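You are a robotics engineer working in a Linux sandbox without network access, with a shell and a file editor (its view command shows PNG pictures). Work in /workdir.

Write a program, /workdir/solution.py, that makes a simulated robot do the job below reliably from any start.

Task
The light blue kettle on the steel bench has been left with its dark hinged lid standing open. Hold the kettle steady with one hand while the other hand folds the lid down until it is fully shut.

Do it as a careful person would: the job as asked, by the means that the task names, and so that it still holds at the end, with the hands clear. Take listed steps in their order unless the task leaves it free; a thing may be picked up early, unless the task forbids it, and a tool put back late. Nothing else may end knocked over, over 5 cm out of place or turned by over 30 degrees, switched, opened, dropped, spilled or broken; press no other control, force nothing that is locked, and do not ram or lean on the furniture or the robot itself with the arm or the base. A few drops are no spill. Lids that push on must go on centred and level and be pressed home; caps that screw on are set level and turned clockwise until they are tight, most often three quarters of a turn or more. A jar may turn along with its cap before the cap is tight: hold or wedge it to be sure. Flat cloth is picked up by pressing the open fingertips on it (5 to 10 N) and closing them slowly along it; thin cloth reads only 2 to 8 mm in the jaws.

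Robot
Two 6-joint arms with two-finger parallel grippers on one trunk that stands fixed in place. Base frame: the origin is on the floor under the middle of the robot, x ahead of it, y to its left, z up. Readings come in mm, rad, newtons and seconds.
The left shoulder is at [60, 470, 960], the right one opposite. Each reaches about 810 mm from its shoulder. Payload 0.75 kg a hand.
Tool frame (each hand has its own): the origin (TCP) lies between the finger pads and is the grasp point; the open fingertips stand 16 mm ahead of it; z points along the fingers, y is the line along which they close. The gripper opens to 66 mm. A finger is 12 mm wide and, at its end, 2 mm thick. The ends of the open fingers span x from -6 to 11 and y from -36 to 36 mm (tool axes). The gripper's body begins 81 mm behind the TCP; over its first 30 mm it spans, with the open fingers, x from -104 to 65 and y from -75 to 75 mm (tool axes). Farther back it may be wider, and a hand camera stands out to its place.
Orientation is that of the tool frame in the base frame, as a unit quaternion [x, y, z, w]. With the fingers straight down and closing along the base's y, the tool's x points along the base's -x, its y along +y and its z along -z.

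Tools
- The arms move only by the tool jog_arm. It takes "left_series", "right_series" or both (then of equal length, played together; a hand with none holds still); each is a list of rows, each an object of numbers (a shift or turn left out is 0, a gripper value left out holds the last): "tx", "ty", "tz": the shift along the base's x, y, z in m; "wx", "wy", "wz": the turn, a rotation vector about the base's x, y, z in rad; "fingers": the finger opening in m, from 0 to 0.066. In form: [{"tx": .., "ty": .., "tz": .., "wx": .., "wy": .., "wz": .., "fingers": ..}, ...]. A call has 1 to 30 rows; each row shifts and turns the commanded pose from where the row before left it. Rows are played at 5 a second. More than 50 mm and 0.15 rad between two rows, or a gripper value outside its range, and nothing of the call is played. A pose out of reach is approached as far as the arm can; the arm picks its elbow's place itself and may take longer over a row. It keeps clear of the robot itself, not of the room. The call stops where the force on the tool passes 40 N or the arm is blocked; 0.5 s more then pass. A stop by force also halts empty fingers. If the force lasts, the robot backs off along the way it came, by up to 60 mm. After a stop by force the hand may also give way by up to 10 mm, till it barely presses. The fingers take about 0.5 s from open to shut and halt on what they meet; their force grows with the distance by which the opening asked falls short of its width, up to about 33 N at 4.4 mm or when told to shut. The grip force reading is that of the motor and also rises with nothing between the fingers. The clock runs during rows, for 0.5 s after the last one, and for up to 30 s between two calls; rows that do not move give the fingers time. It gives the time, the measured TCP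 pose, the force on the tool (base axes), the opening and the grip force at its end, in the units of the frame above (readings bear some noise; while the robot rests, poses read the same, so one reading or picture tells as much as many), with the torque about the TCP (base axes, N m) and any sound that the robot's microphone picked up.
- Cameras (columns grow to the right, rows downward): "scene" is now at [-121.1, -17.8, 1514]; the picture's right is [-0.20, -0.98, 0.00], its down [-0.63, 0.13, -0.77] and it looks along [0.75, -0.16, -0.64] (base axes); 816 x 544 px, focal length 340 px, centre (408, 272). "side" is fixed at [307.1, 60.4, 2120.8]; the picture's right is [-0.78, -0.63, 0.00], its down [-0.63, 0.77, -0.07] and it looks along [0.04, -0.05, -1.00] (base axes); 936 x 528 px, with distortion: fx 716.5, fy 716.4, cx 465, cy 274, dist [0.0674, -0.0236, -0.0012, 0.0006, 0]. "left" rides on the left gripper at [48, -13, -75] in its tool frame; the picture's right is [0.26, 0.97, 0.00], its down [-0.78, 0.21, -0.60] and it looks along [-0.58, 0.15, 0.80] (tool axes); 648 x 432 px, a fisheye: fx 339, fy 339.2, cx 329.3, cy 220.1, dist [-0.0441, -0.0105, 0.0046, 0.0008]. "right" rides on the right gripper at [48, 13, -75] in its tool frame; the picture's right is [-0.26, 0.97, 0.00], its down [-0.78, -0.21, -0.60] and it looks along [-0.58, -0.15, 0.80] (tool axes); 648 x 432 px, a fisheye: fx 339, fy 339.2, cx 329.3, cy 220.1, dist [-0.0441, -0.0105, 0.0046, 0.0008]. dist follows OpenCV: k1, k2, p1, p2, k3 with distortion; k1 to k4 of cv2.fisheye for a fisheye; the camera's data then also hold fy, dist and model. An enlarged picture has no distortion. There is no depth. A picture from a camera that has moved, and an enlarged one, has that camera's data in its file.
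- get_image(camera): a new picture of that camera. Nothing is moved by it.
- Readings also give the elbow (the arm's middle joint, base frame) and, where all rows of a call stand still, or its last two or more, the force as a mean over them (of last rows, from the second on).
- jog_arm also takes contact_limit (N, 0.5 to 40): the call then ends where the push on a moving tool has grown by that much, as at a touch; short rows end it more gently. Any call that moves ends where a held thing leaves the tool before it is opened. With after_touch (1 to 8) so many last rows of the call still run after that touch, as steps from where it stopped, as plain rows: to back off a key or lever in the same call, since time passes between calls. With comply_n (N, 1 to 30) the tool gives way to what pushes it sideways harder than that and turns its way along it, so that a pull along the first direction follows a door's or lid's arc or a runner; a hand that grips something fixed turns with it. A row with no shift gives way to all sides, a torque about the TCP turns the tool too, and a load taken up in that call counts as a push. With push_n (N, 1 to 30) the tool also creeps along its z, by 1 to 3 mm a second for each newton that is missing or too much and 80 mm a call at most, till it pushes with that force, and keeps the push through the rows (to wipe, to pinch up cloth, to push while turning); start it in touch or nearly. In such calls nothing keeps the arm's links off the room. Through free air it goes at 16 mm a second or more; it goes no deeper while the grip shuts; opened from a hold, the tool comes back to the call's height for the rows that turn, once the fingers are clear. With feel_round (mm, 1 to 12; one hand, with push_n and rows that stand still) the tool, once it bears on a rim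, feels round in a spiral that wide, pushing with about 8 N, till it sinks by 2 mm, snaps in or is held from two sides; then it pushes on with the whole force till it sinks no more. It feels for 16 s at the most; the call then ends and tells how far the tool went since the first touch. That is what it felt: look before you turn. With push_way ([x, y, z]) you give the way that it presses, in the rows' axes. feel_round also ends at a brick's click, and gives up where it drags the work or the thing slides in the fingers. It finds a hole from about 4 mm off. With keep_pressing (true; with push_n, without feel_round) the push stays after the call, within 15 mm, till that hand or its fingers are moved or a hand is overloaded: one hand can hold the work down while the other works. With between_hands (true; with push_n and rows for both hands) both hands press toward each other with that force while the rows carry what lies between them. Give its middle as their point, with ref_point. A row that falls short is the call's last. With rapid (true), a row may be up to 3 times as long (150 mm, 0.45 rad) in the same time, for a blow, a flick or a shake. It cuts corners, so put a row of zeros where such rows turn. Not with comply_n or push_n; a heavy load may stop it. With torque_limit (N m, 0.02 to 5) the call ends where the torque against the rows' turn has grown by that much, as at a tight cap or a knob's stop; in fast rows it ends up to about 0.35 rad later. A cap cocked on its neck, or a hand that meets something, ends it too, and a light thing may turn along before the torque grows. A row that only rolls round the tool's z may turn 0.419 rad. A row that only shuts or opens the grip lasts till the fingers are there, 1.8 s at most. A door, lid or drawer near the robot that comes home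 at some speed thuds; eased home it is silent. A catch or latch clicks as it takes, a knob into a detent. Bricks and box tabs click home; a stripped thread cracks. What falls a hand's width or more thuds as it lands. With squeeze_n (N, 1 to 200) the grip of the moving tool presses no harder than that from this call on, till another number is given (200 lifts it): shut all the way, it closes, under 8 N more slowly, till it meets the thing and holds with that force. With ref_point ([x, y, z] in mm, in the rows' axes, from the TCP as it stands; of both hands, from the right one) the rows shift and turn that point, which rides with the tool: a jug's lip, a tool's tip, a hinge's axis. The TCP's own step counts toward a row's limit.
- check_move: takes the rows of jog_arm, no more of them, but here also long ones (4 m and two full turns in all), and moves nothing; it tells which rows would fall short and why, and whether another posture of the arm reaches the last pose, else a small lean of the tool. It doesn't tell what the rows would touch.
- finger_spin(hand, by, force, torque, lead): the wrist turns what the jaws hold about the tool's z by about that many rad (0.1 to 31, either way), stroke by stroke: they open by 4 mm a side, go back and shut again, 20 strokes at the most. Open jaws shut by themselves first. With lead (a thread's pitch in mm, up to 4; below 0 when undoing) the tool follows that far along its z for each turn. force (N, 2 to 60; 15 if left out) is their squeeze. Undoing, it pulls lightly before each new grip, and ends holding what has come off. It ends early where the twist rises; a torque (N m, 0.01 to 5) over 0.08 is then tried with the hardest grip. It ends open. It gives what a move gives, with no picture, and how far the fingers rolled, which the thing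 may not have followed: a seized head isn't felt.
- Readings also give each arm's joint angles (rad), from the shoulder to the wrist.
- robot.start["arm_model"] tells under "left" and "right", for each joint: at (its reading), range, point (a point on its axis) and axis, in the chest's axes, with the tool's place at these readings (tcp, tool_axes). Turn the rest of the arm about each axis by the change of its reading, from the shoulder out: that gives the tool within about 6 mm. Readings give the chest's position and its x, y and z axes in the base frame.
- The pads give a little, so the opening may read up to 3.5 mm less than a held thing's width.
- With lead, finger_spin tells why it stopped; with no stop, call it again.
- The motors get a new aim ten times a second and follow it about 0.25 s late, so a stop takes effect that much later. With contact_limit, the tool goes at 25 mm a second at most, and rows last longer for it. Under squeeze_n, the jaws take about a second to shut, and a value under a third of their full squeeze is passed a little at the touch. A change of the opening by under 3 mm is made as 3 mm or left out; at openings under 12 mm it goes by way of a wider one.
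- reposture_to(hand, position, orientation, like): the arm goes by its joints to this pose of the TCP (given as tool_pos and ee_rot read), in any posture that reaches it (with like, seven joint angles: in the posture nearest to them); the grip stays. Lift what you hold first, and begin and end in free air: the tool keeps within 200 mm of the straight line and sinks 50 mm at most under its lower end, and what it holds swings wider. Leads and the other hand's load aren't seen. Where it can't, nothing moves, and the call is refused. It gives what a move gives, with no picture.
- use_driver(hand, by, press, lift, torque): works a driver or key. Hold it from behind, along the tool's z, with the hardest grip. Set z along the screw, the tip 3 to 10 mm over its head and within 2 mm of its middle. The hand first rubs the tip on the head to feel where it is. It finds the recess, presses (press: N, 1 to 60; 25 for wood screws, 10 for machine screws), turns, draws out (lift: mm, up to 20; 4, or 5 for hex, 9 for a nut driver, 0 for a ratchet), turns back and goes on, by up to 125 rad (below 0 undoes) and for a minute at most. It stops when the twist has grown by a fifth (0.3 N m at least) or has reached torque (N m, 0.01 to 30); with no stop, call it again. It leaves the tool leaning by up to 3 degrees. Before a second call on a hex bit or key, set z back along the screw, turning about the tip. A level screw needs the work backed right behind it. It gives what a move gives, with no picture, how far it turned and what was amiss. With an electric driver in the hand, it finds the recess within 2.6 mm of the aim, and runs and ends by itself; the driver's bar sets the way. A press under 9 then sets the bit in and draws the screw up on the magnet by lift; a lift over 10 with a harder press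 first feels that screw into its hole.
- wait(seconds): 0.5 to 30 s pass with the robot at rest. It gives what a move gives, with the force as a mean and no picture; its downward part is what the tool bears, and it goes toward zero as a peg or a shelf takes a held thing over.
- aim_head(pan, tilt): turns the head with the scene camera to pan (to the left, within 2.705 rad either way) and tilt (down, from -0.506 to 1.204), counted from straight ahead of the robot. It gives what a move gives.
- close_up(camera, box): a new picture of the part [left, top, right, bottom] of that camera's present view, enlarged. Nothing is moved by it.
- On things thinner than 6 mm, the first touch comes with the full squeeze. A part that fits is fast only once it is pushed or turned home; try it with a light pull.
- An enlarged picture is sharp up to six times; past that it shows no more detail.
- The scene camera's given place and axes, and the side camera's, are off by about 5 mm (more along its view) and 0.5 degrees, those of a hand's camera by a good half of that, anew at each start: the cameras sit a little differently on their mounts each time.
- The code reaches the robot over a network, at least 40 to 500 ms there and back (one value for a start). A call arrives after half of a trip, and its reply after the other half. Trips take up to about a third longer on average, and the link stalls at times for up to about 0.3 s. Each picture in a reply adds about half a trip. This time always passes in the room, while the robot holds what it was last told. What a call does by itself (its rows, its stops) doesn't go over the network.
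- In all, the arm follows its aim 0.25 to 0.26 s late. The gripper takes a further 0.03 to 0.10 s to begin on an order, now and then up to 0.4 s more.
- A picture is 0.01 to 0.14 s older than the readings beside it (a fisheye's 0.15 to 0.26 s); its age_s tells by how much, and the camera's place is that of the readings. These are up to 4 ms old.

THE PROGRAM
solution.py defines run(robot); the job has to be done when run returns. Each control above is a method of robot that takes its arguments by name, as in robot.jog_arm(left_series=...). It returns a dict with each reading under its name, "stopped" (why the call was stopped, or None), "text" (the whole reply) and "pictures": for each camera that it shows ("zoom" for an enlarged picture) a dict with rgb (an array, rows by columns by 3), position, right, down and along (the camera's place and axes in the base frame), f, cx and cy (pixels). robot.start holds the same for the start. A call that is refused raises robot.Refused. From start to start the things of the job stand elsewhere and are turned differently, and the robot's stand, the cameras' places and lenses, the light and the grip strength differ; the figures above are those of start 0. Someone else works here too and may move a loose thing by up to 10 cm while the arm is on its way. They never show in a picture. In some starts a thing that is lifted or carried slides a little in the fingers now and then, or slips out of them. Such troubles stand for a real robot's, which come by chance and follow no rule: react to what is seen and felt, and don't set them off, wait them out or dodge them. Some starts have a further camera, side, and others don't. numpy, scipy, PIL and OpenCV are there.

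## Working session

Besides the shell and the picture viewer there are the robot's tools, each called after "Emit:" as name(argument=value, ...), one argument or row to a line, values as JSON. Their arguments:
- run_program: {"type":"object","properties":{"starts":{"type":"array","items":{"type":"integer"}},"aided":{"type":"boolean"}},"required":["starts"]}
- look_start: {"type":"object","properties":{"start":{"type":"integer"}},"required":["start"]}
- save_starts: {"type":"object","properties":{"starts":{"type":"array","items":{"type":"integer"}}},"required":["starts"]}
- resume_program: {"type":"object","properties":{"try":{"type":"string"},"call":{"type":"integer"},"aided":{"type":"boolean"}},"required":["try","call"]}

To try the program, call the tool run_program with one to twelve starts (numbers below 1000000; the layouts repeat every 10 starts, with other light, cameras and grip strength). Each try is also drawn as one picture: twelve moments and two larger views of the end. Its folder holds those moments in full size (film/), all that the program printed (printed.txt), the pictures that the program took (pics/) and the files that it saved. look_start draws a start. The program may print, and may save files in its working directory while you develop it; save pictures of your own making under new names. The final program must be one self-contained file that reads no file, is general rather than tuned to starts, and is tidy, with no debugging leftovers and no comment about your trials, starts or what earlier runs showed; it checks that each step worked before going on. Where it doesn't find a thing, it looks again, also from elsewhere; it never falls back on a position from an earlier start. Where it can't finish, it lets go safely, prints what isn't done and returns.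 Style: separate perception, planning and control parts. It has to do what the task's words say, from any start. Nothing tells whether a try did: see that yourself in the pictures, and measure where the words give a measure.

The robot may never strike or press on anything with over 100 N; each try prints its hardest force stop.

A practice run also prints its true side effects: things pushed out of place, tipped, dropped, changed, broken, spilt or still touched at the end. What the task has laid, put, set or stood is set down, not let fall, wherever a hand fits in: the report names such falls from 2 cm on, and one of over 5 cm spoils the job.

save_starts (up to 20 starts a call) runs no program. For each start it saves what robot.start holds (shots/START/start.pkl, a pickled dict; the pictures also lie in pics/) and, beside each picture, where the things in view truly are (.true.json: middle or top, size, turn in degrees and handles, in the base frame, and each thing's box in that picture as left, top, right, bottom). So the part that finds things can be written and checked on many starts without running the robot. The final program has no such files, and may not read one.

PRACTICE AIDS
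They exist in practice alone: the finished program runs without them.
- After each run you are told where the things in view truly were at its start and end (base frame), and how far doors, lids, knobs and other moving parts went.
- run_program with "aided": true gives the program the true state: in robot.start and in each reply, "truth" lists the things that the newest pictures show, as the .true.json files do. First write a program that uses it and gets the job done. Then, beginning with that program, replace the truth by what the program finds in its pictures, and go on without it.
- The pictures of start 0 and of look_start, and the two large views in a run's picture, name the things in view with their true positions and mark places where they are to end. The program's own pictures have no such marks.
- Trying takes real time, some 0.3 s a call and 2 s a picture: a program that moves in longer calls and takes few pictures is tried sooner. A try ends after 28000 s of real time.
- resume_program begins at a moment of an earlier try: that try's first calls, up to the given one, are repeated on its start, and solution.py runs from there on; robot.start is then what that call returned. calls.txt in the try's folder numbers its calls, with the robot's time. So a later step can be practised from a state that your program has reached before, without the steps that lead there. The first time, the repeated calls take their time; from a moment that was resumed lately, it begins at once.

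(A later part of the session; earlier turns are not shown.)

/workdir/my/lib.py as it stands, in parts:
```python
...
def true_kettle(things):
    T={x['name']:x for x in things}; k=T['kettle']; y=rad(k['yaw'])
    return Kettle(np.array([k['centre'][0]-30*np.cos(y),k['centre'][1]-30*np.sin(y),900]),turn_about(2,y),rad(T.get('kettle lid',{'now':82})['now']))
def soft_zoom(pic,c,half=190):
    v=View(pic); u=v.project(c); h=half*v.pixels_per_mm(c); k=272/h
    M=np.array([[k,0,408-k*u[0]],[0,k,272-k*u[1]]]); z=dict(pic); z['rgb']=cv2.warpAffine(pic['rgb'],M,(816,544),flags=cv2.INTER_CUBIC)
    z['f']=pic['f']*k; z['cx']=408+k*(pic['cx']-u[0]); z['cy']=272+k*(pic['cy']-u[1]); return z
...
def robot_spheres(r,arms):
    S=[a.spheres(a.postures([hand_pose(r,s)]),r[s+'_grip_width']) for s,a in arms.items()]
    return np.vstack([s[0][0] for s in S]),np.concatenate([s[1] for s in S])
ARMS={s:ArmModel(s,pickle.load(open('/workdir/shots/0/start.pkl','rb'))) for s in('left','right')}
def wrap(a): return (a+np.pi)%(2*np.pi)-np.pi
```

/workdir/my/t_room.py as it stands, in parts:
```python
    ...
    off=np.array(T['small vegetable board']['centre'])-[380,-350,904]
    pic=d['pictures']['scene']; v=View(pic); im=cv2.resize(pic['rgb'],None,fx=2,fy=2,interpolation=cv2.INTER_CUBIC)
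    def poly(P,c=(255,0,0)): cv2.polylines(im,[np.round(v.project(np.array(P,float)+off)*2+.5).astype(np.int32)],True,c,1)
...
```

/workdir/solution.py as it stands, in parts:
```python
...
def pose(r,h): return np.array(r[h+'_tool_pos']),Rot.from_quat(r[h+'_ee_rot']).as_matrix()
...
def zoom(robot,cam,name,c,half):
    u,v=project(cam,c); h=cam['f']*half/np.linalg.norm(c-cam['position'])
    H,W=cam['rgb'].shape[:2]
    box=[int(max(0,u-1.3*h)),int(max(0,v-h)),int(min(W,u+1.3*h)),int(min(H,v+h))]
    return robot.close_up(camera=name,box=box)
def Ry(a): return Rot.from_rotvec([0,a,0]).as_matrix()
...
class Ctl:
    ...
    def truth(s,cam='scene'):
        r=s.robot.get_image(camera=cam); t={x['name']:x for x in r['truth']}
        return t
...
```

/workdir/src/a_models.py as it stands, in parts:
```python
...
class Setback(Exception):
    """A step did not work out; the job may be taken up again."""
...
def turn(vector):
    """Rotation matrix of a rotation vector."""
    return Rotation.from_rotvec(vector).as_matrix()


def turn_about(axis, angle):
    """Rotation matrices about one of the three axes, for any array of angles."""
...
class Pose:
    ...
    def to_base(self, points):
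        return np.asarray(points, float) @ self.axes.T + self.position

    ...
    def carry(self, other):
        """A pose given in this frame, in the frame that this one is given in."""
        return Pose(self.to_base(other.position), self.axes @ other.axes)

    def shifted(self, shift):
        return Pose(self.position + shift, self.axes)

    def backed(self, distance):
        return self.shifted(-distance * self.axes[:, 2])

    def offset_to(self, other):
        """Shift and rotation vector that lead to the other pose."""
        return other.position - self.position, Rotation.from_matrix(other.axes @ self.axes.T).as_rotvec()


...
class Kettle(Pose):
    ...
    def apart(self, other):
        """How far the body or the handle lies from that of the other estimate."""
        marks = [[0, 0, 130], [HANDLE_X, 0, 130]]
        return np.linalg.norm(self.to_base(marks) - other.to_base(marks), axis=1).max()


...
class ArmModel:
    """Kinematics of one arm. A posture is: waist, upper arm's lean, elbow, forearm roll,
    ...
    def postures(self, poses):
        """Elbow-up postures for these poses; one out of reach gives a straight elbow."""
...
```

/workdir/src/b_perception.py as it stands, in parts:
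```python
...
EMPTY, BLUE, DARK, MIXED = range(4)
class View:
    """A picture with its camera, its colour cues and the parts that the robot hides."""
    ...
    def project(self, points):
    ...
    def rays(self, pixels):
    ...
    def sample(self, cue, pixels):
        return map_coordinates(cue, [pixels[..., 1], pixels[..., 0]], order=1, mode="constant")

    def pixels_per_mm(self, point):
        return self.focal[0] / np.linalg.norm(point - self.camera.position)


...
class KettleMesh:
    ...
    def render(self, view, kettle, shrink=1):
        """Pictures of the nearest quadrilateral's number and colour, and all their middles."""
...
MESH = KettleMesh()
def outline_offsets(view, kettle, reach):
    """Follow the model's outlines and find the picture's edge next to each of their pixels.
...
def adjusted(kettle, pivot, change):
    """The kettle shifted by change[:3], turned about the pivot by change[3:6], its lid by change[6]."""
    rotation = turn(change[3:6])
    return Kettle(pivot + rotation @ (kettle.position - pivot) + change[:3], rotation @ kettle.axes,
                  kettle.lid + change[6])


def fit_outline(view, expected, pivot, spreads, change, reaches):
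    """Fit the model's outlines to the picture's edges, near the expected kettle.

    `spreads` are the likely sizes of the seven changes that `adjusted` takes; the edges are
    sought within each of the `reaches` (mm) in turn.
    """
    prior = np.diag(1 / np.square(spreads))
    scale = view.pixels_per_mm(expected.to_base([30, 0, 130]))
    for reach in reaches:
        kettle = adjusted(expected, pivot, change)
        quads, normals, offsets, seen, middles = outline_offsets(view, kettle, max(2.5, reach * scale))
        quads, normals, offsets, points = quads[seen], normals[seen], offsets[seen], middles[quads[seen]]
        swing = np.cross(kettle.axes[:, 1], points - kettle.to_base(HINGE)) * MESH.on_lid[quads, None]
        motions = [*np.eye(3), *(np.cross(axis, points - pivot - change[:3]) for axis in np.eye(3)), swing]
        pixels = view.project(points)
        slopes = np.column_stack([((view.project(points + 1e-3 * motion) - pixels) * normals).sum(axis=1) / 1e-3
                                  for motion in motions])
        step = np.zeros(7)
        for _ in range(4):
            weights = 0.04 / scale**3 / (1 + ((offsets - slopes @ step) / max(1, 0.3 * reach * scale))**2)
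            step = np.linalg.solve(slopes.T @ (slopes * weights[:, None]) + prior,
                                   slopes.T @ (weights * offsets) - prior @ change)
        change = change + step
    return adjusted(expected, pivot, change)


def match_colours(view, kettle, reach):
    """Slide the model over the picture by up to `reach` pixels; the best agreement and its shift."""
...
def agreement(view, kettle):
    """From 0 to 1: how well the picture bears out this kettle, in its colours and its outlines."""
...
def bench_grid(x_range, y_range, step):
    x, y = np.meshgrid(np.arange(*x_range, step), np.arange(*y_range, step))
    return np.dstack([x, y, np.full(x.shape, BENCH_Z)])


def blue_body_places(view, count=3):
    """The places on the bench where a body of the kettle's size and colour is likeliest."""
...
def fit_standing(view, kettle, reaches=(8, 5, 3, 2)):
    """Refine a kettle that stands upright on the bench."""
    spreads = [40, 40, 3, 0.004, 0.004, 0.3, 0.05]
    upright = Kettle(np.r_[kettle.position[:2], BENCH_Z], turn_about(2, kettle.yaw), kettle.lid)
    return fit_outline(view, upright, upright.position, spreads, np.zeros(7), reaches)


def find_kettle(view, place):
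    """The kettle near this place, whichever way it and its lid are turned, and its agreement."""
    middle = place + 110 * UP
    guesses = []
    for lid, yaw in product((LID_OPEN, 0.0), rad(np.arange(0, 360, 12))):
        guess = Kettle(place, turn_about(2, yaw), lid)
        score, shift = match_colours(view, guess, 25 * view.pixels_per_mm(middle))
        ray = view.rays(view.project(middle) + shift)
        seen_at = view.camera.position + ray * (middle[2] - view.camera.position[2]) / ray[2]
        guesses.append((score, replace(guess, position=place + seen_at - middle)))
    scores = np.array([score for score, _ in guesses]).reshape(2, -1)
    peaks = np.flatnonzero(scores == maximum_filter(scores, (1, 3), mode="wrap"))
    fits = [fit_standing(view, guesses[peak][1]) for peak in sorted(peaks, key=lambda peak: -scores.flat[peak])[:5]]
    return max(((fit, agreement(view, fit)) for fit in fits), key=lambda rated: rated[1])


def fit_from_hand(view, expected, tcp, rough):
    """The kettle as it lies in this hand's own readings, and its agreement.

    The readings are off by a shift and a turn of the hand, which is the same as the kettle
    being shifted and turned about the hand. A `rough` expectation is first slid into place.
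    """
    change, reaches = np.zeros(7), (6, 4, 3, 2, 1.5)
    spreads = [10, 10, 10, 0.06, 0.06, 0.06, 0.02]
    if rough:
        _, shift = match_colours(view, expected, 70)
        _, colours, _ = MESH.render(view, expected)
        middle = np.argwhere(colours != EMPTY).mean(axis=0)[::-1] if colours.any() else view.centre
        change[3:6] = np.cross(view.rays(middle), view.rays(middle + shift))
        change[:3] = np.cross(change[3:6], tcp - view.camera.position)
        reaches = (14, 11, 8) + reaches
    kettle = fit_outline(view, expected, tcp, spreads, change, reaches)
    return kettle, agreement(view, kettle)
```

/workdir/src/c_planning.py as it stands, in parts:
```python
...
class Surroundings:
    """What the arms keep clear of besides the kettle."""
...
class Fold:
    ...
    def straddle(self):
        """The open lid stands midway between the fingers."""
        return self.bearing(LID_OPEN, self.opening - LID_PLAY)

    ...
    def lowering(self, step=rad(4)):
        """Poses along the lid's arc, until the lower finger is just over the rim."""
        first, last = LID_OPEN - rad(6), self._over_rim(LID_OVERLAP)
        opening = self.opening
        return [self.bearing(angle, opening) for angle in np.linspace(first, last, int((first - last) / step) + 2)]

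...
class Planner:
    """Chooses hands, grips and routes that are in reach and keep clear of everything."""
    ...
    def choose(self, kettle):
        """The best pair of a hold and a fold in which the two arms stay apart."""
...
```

View /workdir/my/z.png

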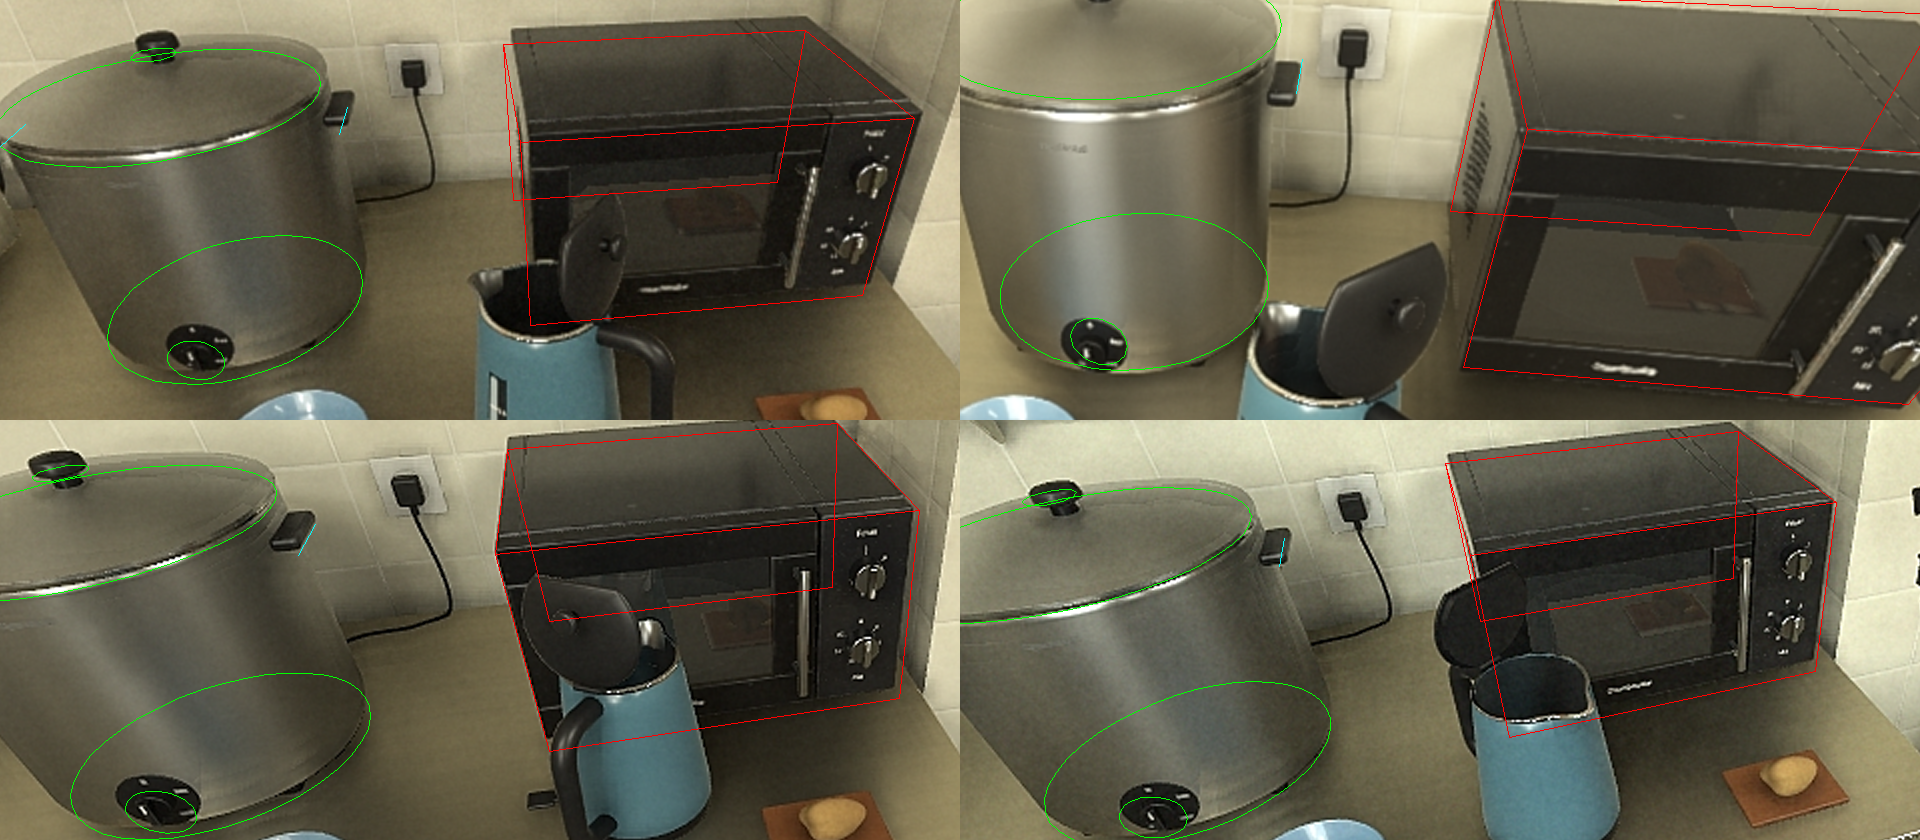

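```bash
cd /workdir/src && python3 - <<'E'
s=open('b_perception.py').read()
i=s.index('def fit_from_hand')
s=s[:i]+'''def lid_evidence(view, kettle):
    """Above 0 where the picture shows the lid standing open, below 0 where it does not.

    Counts the length (mm) of the open lid's outline that lies on an edge, against that
    which does not and against bright or blue patches within it.
    """
    scale = view.pixels_per_mm(kettle.to_base(HINGE))
    opened = replace(kettle, lid=LID_OPEN)
    quads, _, offsets, seen, _ = outline_offsets(view, opened, max(3, 3 * scale))
    on_edge = (seen & (np.abs(offsets) < max(1.5, 2 * scale)))[MESH.on_lid[quads]]
    numbers, _, _ = MESH.render(view, opened)
    area = (numbers >= 0) * MESH.on_lid[numbers] * view.clear
    return (on_edge - 0.35).sum() / scale - 0.01 * (area * (1 - view.dark)).sum() / scale**2


def fit_from_hand(view, expected, tcp, known, rough):
    """How a hand's readings are off, from its own picture of the kettle, and the agreement.

    The result is the shift and the turn about the TCP that carry the expected kettle to
    where the readings put it. It is sought near the `known` one, or widely if `rough`.
    """
    spreads = [12, 12, 12, 0.06, 0.06, 0.06, 0.02]
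    known = np.r_[known, 0]
    starts = [(known, (5, 3, 2, 1.5)), (known, (10, 8, 6, 4, 3, 2, 1.5))]
    if rough:
        guess = adjusted(expected, tcp, known)
        _, best_shift = match_colours(view, guess, 70)
        _, colours, _ = MESH.render(view, guess)
        middle = np.argwhere(colours != EMPTY).mean(axis=0)[::-1] if colours.any() else view.centre
        for shift in best_shift + 16 * np.array([[0, 0], [0, 1], [0, -1], [1, 0], [-1, 0]]):
            swing = np.cross(view.rays(middle), view.rays(middle + shift))
            starts.append((known + np.r_[np.cross(swing, tcp - view.camera.position), swing, 0],
                           (13, 10, 8, 6, 4, 3, 2, 1.5)))
    changes = [fit_outline(view, expected, tcp, spreads, start, reaches) for start, reaches in starts]
    return max(((change[:6], agreement(view, adjusted(expected, tcp, change))) for change in changes),
               key=lambda rated: rated[1])


def find_dark_shape(view, inner, outer, grid):
    """The place of the grid from which each inner point is darker than its outer one, or None."""
    pixels = [view.project(np.array(points) + grid[:, :, None]) for points in (inner, outer)]
    shown = view.sample(view.clear, pixels[0]) * view.sample(view.clear, pixels[1])
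    contrast = np.clip(view.sample(view.light, pixels[1]) - view.sample(view.light, pixels[0]), -0.3, 0.6)
    score = (shown * (contrast + 0.3 * view.sample(view.dark, pixels[0]) - 0.2)).mean(axis=-1)
    return grid.reshape(-1, 3)[score.argmax()] if score.max() > 0.2 else None


def find_microwave(view):
    """Lowest and highest corner of a box round the microwave and its handle, or None."""
    depth, width, foot, top = 330, 460, 12, 275
    marks = [((0, -y, foot), (0, 0, 1)) for y in np.linspace(20, width - 20, 14)]
    marks += [((depth, -y, top), (-2.5, 0, 0)) for y in np.linspace(20, width - 20, 10)]
    marks += [((x, 0, top), (0, -1, 0)) for x in np.linspace(170, depth - 30, 5)]
    marks += [((x, -width, top), (0, 1.5, 0)) for x in np.linspace(30, depth - 30, 5)]
    marks += [((0, -width, z), (0, 1, 0)) for z in np.linspace(40, top - 20, 5)]
    edge, inward = np.array(marks, float).swapaxes(0, 1)
    corner = find_dark_shape(view, edge + 13 * inward, edge - 13 * inward, bench_grid((480, 800), (-350, 300), 6.0))
    return None if corner is None else (corner + [-10, -width, 0], corner + [depth, 0, top])


def find_soup_kettle(view):
    """Middle of the soup kettle's foot, from its dark dial, knob and side grip, or None."""
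    ring = np.c_[np.zeros(8), np.cos(np.arange(8) * np.pi / 4), np.sin(np.arange(8) * np.pi / 4)]
    dial, knob, grip = np.array([-162, 0, 58]), np.array([0, 0, 352]), np.array([0, -177, 265])
    inner = np.vstack([dial + 22 * ring, knob + 8 * ring, grip + 5 * ring])
    outer = np.vstack([dial + 52 * ring, knob + 36 * ring, grip + 38 * ring])
    return find_dark_shape(view, inner, outer, bench_grid((560, 900), (50, 700), 4.0))


'''
s=s.replace('''    sought within each of the `reaches` (mm) in turn.
''','''    sought within each of the `reaches` (mm) in turn. Gives the change, starting from this one.
''').replace('''        change = change + step
    return adjusted(expected, pivot, change)''','''        change = change + step
    return change''').replace('''    return fit_outline(view, upright, upright.position, spreads, np.zeros(7), reaches)
''','''    fit = adjusted(upright, upright.position, fit_outline(view, upright, upright.position, spreads, np.zeros(7), reaches))
    return Kettle(fit.position, turn_about(2, fit.yaw), kettle.lid)
''').replace('''    return max(((fit, agreement(view, fit)) for fit in fits), key=lambda rated: rated[1])
''','''    best = max(fits, key=lambda fit: agreement(view, fit))
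    kettle = fit_standing(view, replace(best, lid=LID_OPEN if lid_evidence(view, best) > 0 else 0.0))
    return kettle, agreement(view, kettle)
''')
a=s.index('def lid_evidence'); b=s.index('def fit_from_hand'); blk=s[a:b]; s=s[:a]+s[b:]
s=s.replace('def find_kettle',blk+'def find_kettle')
open('b_perception.py','w').write(s)
E
cat > d_control.py <<'E'
# ======================================================================================
# Control
# ======================================================================================

SIDES = ("left", "right")
GOOD_AGREEMENT = 0.35
MOVED = 14.0
ATTEMPTS = 5


class Link:
    """The robot, with its newest readings and the clicks that it has heard."""

    def __init__(self, robot):
        self.robot, self.readings, self.clicks = robot, robot.start, 0

    def call(self, control, **arguments):
        try:
            reply = getattr(self.robot, control)(**arguments)
        except self.robot.Refused as refusal:
            raise Setback(f"{control} was refused: {refusal}") from refusal
        self.clicks += sum("heard" in line and "click" in line for line in reply["text"].splitlines())
        if "left_tool_pos" in reply:
            self.readings = reply
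        return reply


class Hand:
    """Moves one hand to true poses, allowing for the error that its camera has shown."""

    def __init__(self, link, arm):
        self.link, self.arm, self.side = link, arm, arm.side
        self.error = np.zeros(6)
        self.home = self.reading
        self.way_out = []

    @property
    def reading(self):
        readings = self.link.readings
        return Pose(np.array(readings[f"{self.side}_tool_pos"], float),
                    Rotation.from_quat(readings[f"{self.side}_ee_rot"]).as_matrix())

    @property
    def width(self):
        return self.link.readings[f"{self.side}_grip_width"]

    def spheres(self):
        return self.arm.spheres(self.arm.postures([self.reading]), self.width)

    def aim(self, pose):
        """The reading at which the hand truly has this pose."""
        return Pose(pose.position + self.error[:3], turn(self.error[3:]) @ pose.axes)

    def _play(self, rows):
        for first in range(0, len(rows), 30):
            reply = self.link.call("jog_arm", **{f"{self.side}_series": rows[first:first + 30]})
            if reply["stopped"]:
                raise Setback(f"the {self.side} arm stopped: {reply['stopped']}")

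    def follow(self, readings, step):
        """Go through these poses, given as readings, in rows of at most `step` mm."""
        rows = []
        for start, end in zip([self.reading] + readings, readings):
            shift, rotation = start.offset_to(end)
            count = int(max(np.linalg.norm(shift) / step, np.linalg.norm(rotation) / 0.11)) + 1
            rows += [dict(zip(("tx", "ty", "tz", "wx", "wy", "wz"), (np.r_[shift / 1000, rotation] / count).tolist()))] * count
        self._play(rows)

    def move(self, poses, step=12.0, within=2.0):
        """Go through these true poses and make good what friction leaves of the last one."""
        aims = [self.aim(pose) for pose in poses]
        self.follow(aims, step)
        for _ in range(3):
            shift, rotation = self.reading.offset_to(aims[-1])
            if np.linalg.norm(shift) < within and np.linalg.norm(rotation) < 0.02 * within:
                return
            self.follow([Pose(aims[-1].position - 0.25 * shift, aims[-1].axes)], step)
        miss = np.linalg.norm(self.reading.position - aims[-1].position)
        if miss > within + 10:
            raise Setback(f"the {self.side} hand stays {miss:.0f} mm from its aim")

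    def set_opening(self, opening, step=66.0):
        """Bring the fingers to this opening, by at most `step` mm a row."""
        count = int(abs(opening - self.width) / step) + 1
        widths = np.clip(np.linspace(self.width, opening, count + 1)[1:], 0, WIDE_OPEN)
        self._play([{"fingers": width / 1000} for width in widths.tolist()] + [{}])


class Eyes:
    """Takes the pictures and asks the perception part what they show."""

    HEAD_AIMS = [(0.0, 0.68), (0.35, 0.8), (-0.35, 0.8), (0.0, 0.95)]

    def __init__(self, link, hands):
        self.link, self.hands = link, hands
        self.scene = None

    def _view(self, control, name, **arguments):
        picture = self.link.call(control, **arguments)["pictures"][name]
        centres, radii = zip(*(hand.spheres() for hand in self.hands.values()))
        return View(picture, (np.concatenate(centres, axis=1)[0], np.concatenate(radii)))

    def _close_up(self, place):
        middle = place + 150 * UP
        half = 200 * self.scene.pixels_per_mm(middle) * np.array([1.5, 1])
        centre = np.clip(self.scene.project(middle), half, self.scene.shape[::-1] - half)
        return self._view("close_up", "zoom", camera="scene", box=np.r_[centre - half, centre + half].astype(int).tolist())

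    def search(self):
        """Find the kettle, turning the head elsewhere if it is not seen."""
        for pan, tilt in self.HEAD_AIMS:
            self.link.call("aim_head", pan=pan, tilt=tilt)
            self.scene = self._view("get_image", "scene", camera="scene")
            for place in blue_body_places(self.scene):
                kettle, fit = find_kettle(self._close_up(place), place)
                if fit > GOOD_AGREEMENT:
                    return kettle
        raise Setback("the kettle is not to be seen")

    def surroundings(self, kettle):
        """The microwave and the soup kettle; if one is not seen, its side of the bench's back is barred."""
        around, back = Surroundings(), kettle.position[0] + 130
        microwave, soup_kettle = find_microwave(self.scene), find_soup_kettle(self.scene)
        around.boxes.append(microwave or (np.array([back, -900, 0]), np.array([2000, kettle.position[1], 1200])))
        if soup_kettle is None:
            around.boxes.append((np.array([back, kettle.position[1] + 150, 0]), np.array([2000, 900, 1250])))
        else:
            around.drums.append((soup_kettle, 175, BENCH_Z + 330))
        return around

    def has_moved(self, kettle):
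        """Whether the head camera shows that the kettle is no longer where it was."""
        view = self._close_up(kettle.position)
        _, colours, _ = MESH.render(view, kettle)
        body = colours == BLUE
        if (body * view.clear).sum() < 0.3 * body.sum():
            return False
        now = fit_standing(view, kettle)
        return now.apart(kettle) > MOVED or agreement(view, now) < 0.6 * GOOD_AGREEMENT

    def calibrate(self, hand, kettle, rough=False):
        """Update the hand's error from its picture of the kettle; whether the picture was good for that."""
        view = self._view("get_image", hand.side, camera=hand.side)
        error, fit = fit_from_hand(view, kettle, hand.reading.position, hand.error, rough)
        good = fit > GOOD_AGREEMENT and np.linalg.norm((error - hand.error)[:3]) < (45 if rough else MOVED)
        if good:
            hand.error = error
        return good

    def lid_is_open(self, kettle):
        view = self._close_up(kettle.position)
        return lid_evidence(view, fit_standing(view, replace(kettle, lid=0.0))) > 0


class Job:
    """The steps of the job, each checked before the next."""

    def __init__(self, robot):
        self.link = Link(robot)
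        self.hands = {side: Hand(self.link, ArmModel(side, robot.start)) for side in SIDES}
        self.eyes = Eyes(self.link, self.hands)
        self.kettle = self.planner = self.holder = None

    def attempt(self):
        self.kettle = self.eyes.search()
        arms = {side: hand.arm for side, hand in self.hands.items()}
        self.planner = Planner(arms, self.eyes.surroundings(self.kettle))
        hold, fold = self.planner.choose(self.kettle)
        self._take_handle(self.hands[hold.side], hold)
        hand = self.hands[fold.side]
        self._come_to(hand, fold.look, WIDE_OPEN)
        if self.kettle.lid > 0:
            self._lower_lid(hand, fold)
        self._press_lid(hand, fold)

    def _placed(self, *poses):
        return [self.kettle.carry(pose) for pose in poses]

    def _check_place(self):
        if self.eyes.has_moved(self.kettle):
            raise Setback("the kettle has been moved")

    def _check_hold(self):
        if not 2 * HANDLE_RADIUS - 6 < self.holder.width < 2 * HANDLE_RADIUS + 9:
            raise Setback(f"the handle is not in the fingers (opening {self.holder.width:.0f} mm)")

    def _route(self, hand, goal):
        other = self.hands[SIDES[hand.side == "left"]]
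        return self.planner.route(hand.side, hand.reading, goal, self.kettle, other.spheres())

    def _come_to(self, hand, look, opening):
        """Bring a hand to its stand-off pose, watching the kettle, and let it take its bearings."""
        look, = self._placed(look)
        route = self._route(hand, look)
        for part in (route[:-12], route[-12:-5], route[-5:]):
            if part:
                hand.follow(part, 35)
                self._check_place()
        if abs(hand.width - opening) > 3:
            hand.set_opening(opening)
        if not self.eyes.calibrate(hand, self.kettle, rough=True):
            hand.move([look.backed(25).shifted(10 * UP)], within=6)
            if not self.eyes.calibrate(hand, self.kettle, rough=True):
                raise Setback(f"the {hand.side} hand's camera does not show the kettle as expected")

    def _close_in(self, hand, goal):
        """Advance along the fingers from the stand-off pose, looking again on the way and at the end."""
        goal, = self._placed(goal)
        hand.way_out = [goal.backed(STAND_OFF)]
        for back, within in ((48, 4), (0, 2)):
            hand.move([goal.backed(back)], within=within)
            if not self.eyes.calibrate(hand, self.kettle):
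                self._check_place()
        if np.linalg.norm(hand.reading.position - hand.aim(goal).position) > 2.5:
            hand.move([goal])

    def _take_handle(self, hand, hold):
        self._come_to(hand, hold.look, HOLD_OPENING)
        self._close_in(hand, hold.grip)
        self.holder = hand
        hand.set_opening(0, step=6)
        self._check_hold()

    def _lower_lid(self, hand, fold):
        self._close_in(hand, fold.straddle)
        self._check_hold()
        arc = self._placed(*fold.lowering())
        hand.move(arc[:1], step=4, within=4)
        hand.set_opening(fold.opening, step=12)
        hand.way_out = [arc[len(arc) // 2].backed(STAND_OFF)]
        hand.move(arc[1:-3], step=7)
        drawing_out = self._placed(*fold.drawing_out())
        hand.way_out = drawing_out[-1:] + self._placed(fold.beside)
        hand.move(arc[-3:] + drawing_out, step=3.5, within=6)
        self.kettle.lid = 0.0

    def _press_lid(self, hand, fold):
        beside, press = self._placed(fold.beside, fold.press)
        hand.move([beside], within=6)
        hand.way_out = [beside, beside.backed(45)]
        hand.set_opening(0)
        for depth in (3, 7, 12):
            self._check_hold()
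            hand.move([press.shifted(18 * UP)])
            hand.follow([hand.aim(press.shifted(-depth * UP))], 4)
            hand.move([press.shifted(18 * UP), beside], within=8)
            if self.link.clicks:
                break
        if self.eyes.lid_is_open(self.kettle):
            self.kettle.lid = LID_OPEN
            raise Setback("the lid still stands open")

    def withdraw(self):
        """Take the hand off the lid, then let go of the handle, and bring both hands home."""
        for hand in sorted(self.hands.values(), key=lambda hand: hand is self.holder):
            try:
                if hand is self.holder:
                    hand.set_opening(HOLD_OPENING, step=10)
                    self.holder = None
                if hand.way_out:
                    hand.move(hand.way_out, within=10)
                    hand.way_out = []
                if np.linalg.norm(hand.reading.position - hand.home.position) > 25:
                    hand.follow(self._route(hand, hand.home), 35)
            except Setback as setback:
                print(f"While withdrawing: {setback}.")
            hand.error = np.zeros(6)


def run(robot):
    job = Job(robot)
    for _ in range(ATTEMPTS):
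        try:
            job.attempt()
            job.withdraw()
            if job.eyes.search().lid > 0:
                raise Setback("the lid still stands open")
            print("Done: the lid is shut and the hands are clear.")
            return
        except Setback as setback:
            print(f"Setback: {setback}.")
            job.withdraw()
    print("Not done: the kettle's lid could not be folded shut.")
E
cat > /workdir/my/devtail.py <<'E'


# ---------------- development wrapper (not part of the final program) ----------------
import pickle as _pickle
_run = run
_LOG = []
def _true(r):
    T={x['name']:x for x in (r.get('truth') or [])}
    return T
class _Proxy:
    def __init__(s, robot):
        s._r=robot; s.start=robot.start; s.Refused=robot.Refused; s.n=0; s.last=robot.start; s.T=_true(robot.start)
    def __getattr__(s, name):
        def call(**a):
            r=getattr(s._r,name)(**a); s.n+=1
            if 'left_tool_pos' in r: s.last=r
            s.T.update(_true(r))
            heard=[l for l in r['text'].splitlines() if 'heard' in l]
            if heard or r.get('stopped'): print(f'  #{s.n} {name}',heard,r.get('stopped'))
            if r.get('pictures'): _LOG.append(dict(n=s.n,pics=r['pictures'],r={k:v for k,v in s.last.items() if k not in('pictures','truth')},T=dict(s.T)))
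            if TRACE and name=='jog_arm':
                side='left' if 'left_series' in a else 'right'
                q=s._r.close_up(camera='scene',box=[250,120,570,400]) if TRACE>1 and JOB[0].holder is not None else r; s.n+=q is not r
                s.T.update(_true(q)); heard=[l for l in q['text'].splitlines() if 'heard' in l and q is not r]
                if heard: r['text']+='\n'+'\n'.join(heard)
                print(f"  #{s.n} t{r['time_s']} {side[0]} rows{len(a[side+'_series'])} p{np.round(r[side+'_tool_pos']).astype(int)} w{r[side+'_grip_width']} F{np.round(r[side+'_wrist_force']).astype(int)} lid {s.T.get('kettle lid',{}).get('now')} k{s.T.get('kettle',{}).get('centre')},{s.T.get('kettle',{}).get('yaw')}",*heard)
            return r
        return call
JOB=[None]
_init=Job.__init__
def _i(s,r): _init(s,r); JOB[0]=s
Job.__init__=_i
_ffh=fit_from_hand
def fit_from_hand(view,expected,tcp,known,rough):
    e,a=_ffh(view,expected,tcp,known,rough); print(f'  handfit #{JOB[0].link.robot.n} {e[:3].round(1)} {np.degrees(e[3:]).round(1)} a={a:.2f}')
    _LOG[-1].update(expected=(expected.position,expected.axes,expected.lid),known=known,error=e,rough=rough); return e,a
_choose=Planner.choose
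def _c(s,k):
    h,f=_choose(s,k); print(f"  kettle {k.position.round()} {np.degrees(k.yaw):.0f} lid {np.degrees(k.lid):.0f} | {h.side[0]} az{np.degrees(h.azimuth):.0f} p{np.degrees(h.pitch):.0f} | fold {np.degrees(f.first).round()} {np.degrees(f.last).round()} up {f.straddle.axes[2,0]>0} w{f.opening:.0f} | mw {[b[0].round().tolist() for b in s.surroundings.boxes]} soup {[d[0].round().tolist() for d in s.surroundings.drums]}"); return h,f
Planner.choose=_c
def run(robot):
    try: _run(_Proxy(robot))
    finally: _pickle.dump(_LOG,open('log.pkl','wb'))
E
cat > /workdir/my/build.sh <<'E'
#!/bin/bash
cd /workdir; cat src/[abcd]_*.py > solution.py
if [ -n "$1" ]; then echo "TRACE=$1" >> solution.py; cat my/devtail.py >> solution.py; fi
python3 -m py_compile solution.py
E
chmod +x /workdir/my/build.sh; cd /workdir; export OMP_NUM_THREADS=1 OPENBLAS_NUM_THREADS=1
cat > my/t_scene.py <<'E'
exec(open('/workdir/my/lib.py').read())
for s in range(20):
    d=pickle.load(open(f'shots/{s}/start.pkl','rb')); th=json.load(open(f'shots/{s}/pics/000_scene.true.json'))['things']; T=true_kettle(th); t=time.time()
    off=np.array([x for x in th if 'board' in x['name']][0]['centre'])-[380,-350,904]
    pic=d['pictures']['scene']; v=View(pic,robot_spheres(d,ARMS)); p=blue_body_places(v)[0]
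    z=View(soft_zoom(pic,p+[0,0,150])); k,a=find_kettle(z,p); m=find_microwave(v); sk=find_soup_kettle(v)
    print(s,f'yaw {np.degrees(wrap(k.yaw-T.yaw)):.1f} lid {np.degrees(k.lid):.0f} a {a:.2f} ev {lid_evidence(z,k):.0f}',m and (m[0]-off-[594,-508,900])[:2],sk is not None and (sk-off-[713,340,900])[:2],f'{time.time()-t:.1f}s')
E
python3 my/t_scene.py; my/build.sh 2
```

```text
0 yaw 0.4 lid 82 a 0.74 ev 76 [ 2. 10.] [ 3. 22.] 1.5s
1 yaw -0.3 lid 82 a 0.54 ev 39 [ 32. -20.] [23. 10.] 1.4s
2 yaw -0.2 lid 82 a 0.62 ev 43 [-22.   4.] [-33.  -2.] 1.3s
3 yaw 0.4 lid 82 a 0.60 ev 67 [2. 4.] [-1. 18.] 1.3s
4 yaw 0.4 lid 82 a 0.53 ev 38 [  8. -14.] [7. 6.] 1.4s
5 yaw 0.2 lid 82 a 0.61 ev -7 [-16.  20.] [-29.   6.] 1.4s
6 yaw 0.6 lid 82 a 0.76 ev 54 [18.  4.] [13. 16.] 1.5s
7 yaw -0.2 lid 82 a 0.67 ev 80 [-6. 10.] [-23.  -2.] 1.5s
8 yaw 0.7 lid 82 a 0.69 ev 21 [-4.  4.] [-9. 18.] 1.5s
9 yaw -0.1 lid 82 a 0.75 ev 47 [2. 8.] [-1.  8.] 1.5s
10 yaw -0.5 lid 82 a 0.75 ev 89 [ 14. -14.] [15.  6.] 1.5s
11 yaw -0.4 lid 82 a 0.56 ev 58 [-28.  16.] [-17.  10.] 1.6s
12 yaw -0.1 lid 82 a 0.63 ev 57 [ 8. -2.] [-5.  6.] 1.6s
13 yaw -0.2 lid 82 a 0.55 ev 23 [-4. 10.] [-1.  6.] 1.5s
14 yaw -0.2 lid 82 a 0.54 ev 26 [-16.  10.] [-1.  2.] 1.5s
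15 yaw 0.7 lid 82 a 0.66 ev 91 [ 8. 20.] [-13.  18.] 1.6s
16 yaw 0.8 lid 82 a 0.76 ev 34 [-18.  -2.] [-23.  -4.] 1.5s
17 yaw 0.0 lid 82 a 0.67 ev 9 [ 18. -14.] [5. 2.] 1.5s
18 yaw 0.4 lid 82 a 0.65 ev 15 [-16.   4.] [-29.   2.] 1.5s
19 yaw -0.5 lid 82 a 0.68 ev 36 [-4. -4.] [-1.  4.] 1.5s
```

```bash
cd /workdir; ls; ls src my runs; wc -l src/*; cat my/build.sh; cat my/devtail.py
```

```text
__pycache__
my
pics
runs
shots
solution.py
src
start0
my:
base.py
build.sh
devtail.py
feas.py
feasmap.py
lib.py
m_full.png
m_scene.png
m_side.png
montage.py
shapefit.py
showexp.py
showhand.py
t_hand.py
t_room.py
t_scene.py
z.png
z2.png

runs:
002_start0
002_start2
002_start4
003_start7
004_start2
005_start2

src:
a_models.py
b_perception.py
c_planning.py
d_control.py
  216 src/a_models.py
  349 src/b_perception.py
  244 src/c_planning.py
  283 src/d_control.py
 1092 total
#!/bin/bash
cd /workdir; cat src/[abcd]_*.py > solution.py
if [ -n "$1" ]; then echo "TRACE=$1" >> solution.py; cat my/devtail.py >> solution.py; fi
python3 -m py_compile solution.py


# ---------------- development wrapper (not part of the final program) ----------------
import pickle as _pickle
_run = run
_LOG = []
def _true(r):
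    T={x['name']:x for x in (r.get('truth') or [])}
    return T
class _Proxy:
    def __init__(s, robot):
        s._r=robot; s.start=robot.start; s.Refused=robot.Refused; s.n=0; s.last=robot.start; s.T=_true(robot.start)
    def __getattr__(s, name):
        def call(**a):
            r=getattr(s._r,name)(**a); s.n+=1
            if 'left_tool_pos' in r: s.last=r
            s.T.update(_true(r))
            heard=[l for l in r['text'].splitlines() if 'heard' in l]
            if heard or r.get('stopped'): print(f'  #{s.n} {name}',heard,r.get('stopped'))
            if r.get('pictures'): _LOG.append(dict(n=s.n,pics=r['pictures'],r={k:v for k,v in s.last.items() if k not in('pictures','truth')},T=dict(s.T)))
            if TRACE and name=='jog_arm':
                side='left' if 'left_series' in a else 'right'
                q=s._r.close_up(camera='scene',box=[250,120,570,400]) if TRACE>1 and JOB[0].holder is not None else r; s.n+=q is not r
                s.T.update(_true(q)); heard=[l for l in q['text'].splitlines() if 'heard' in l and q is not r]
                if heard: r['text']+='\n'+'\n'.join(heard)
                print(f"  #{s.n} t{r['time_s']} {side[0]} rows{len(a[side+'_series'])} p{np.round(r[side+'_tool_pos']).astype(int)} w{r[side+'_grip_width']} F{np.round(r[side+'_wrist_force']).astype(int)} lid {s.T.get('kettle lid',{}).get('now')} k{s.T.get('kettle',{}).get('centre')},{s.T.get('kettle',{}).get('yaw')}",*heard)
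            return r
        return call
JOB=[None]
_init=Job.__init__
def _i(s,r): _init(s,r); JOB[0]=s
Job.__init__=_i
_ffh=fit_from_hand
def fit_from_hand(view,expected,tcp,known,rough):
    e,a=_ffh(view,expected,tcp,known,rough); print(f'  handfit #{JOB[0].link.robot.n} {e[:3].round(1)} {np.degrees(e[3:]).round(1)} a={a:.2f}')
    _LOG[-1].update(expected=(expected.position,expected.axes,expected.lid),known=known,error=e,rough=rough); return e,a
_choose=Planner.choose
def _c(s,k):
    h,f=_choose(s,k); print(f"  kettle {k.position.round()} {np.degrees(k.yaw):.0f} lid {np.degrees(k.lid):.0f} | {h.side[0]} az{np.degrees(h.azimuth):.0f} p{np.degrees(h.pitch):.0f} | fold {np.degrees(f.first).round()} {np.degrees(f.last).round()} up {f.straddle.axes[2,0]>0} w{f.opening:.0f} | mw {[b[0].round().tolist() for b in s.surroundings.boxes]} soup {[d[0].round().tolist() for d in s.surroundings.drums]}"); return h,f
Planner.choose=_c
def run(robot):
    try: _run(_Proxy(robot))
    finally: _pickle.dump(_LOG,open('log.pkl','wb'))
```

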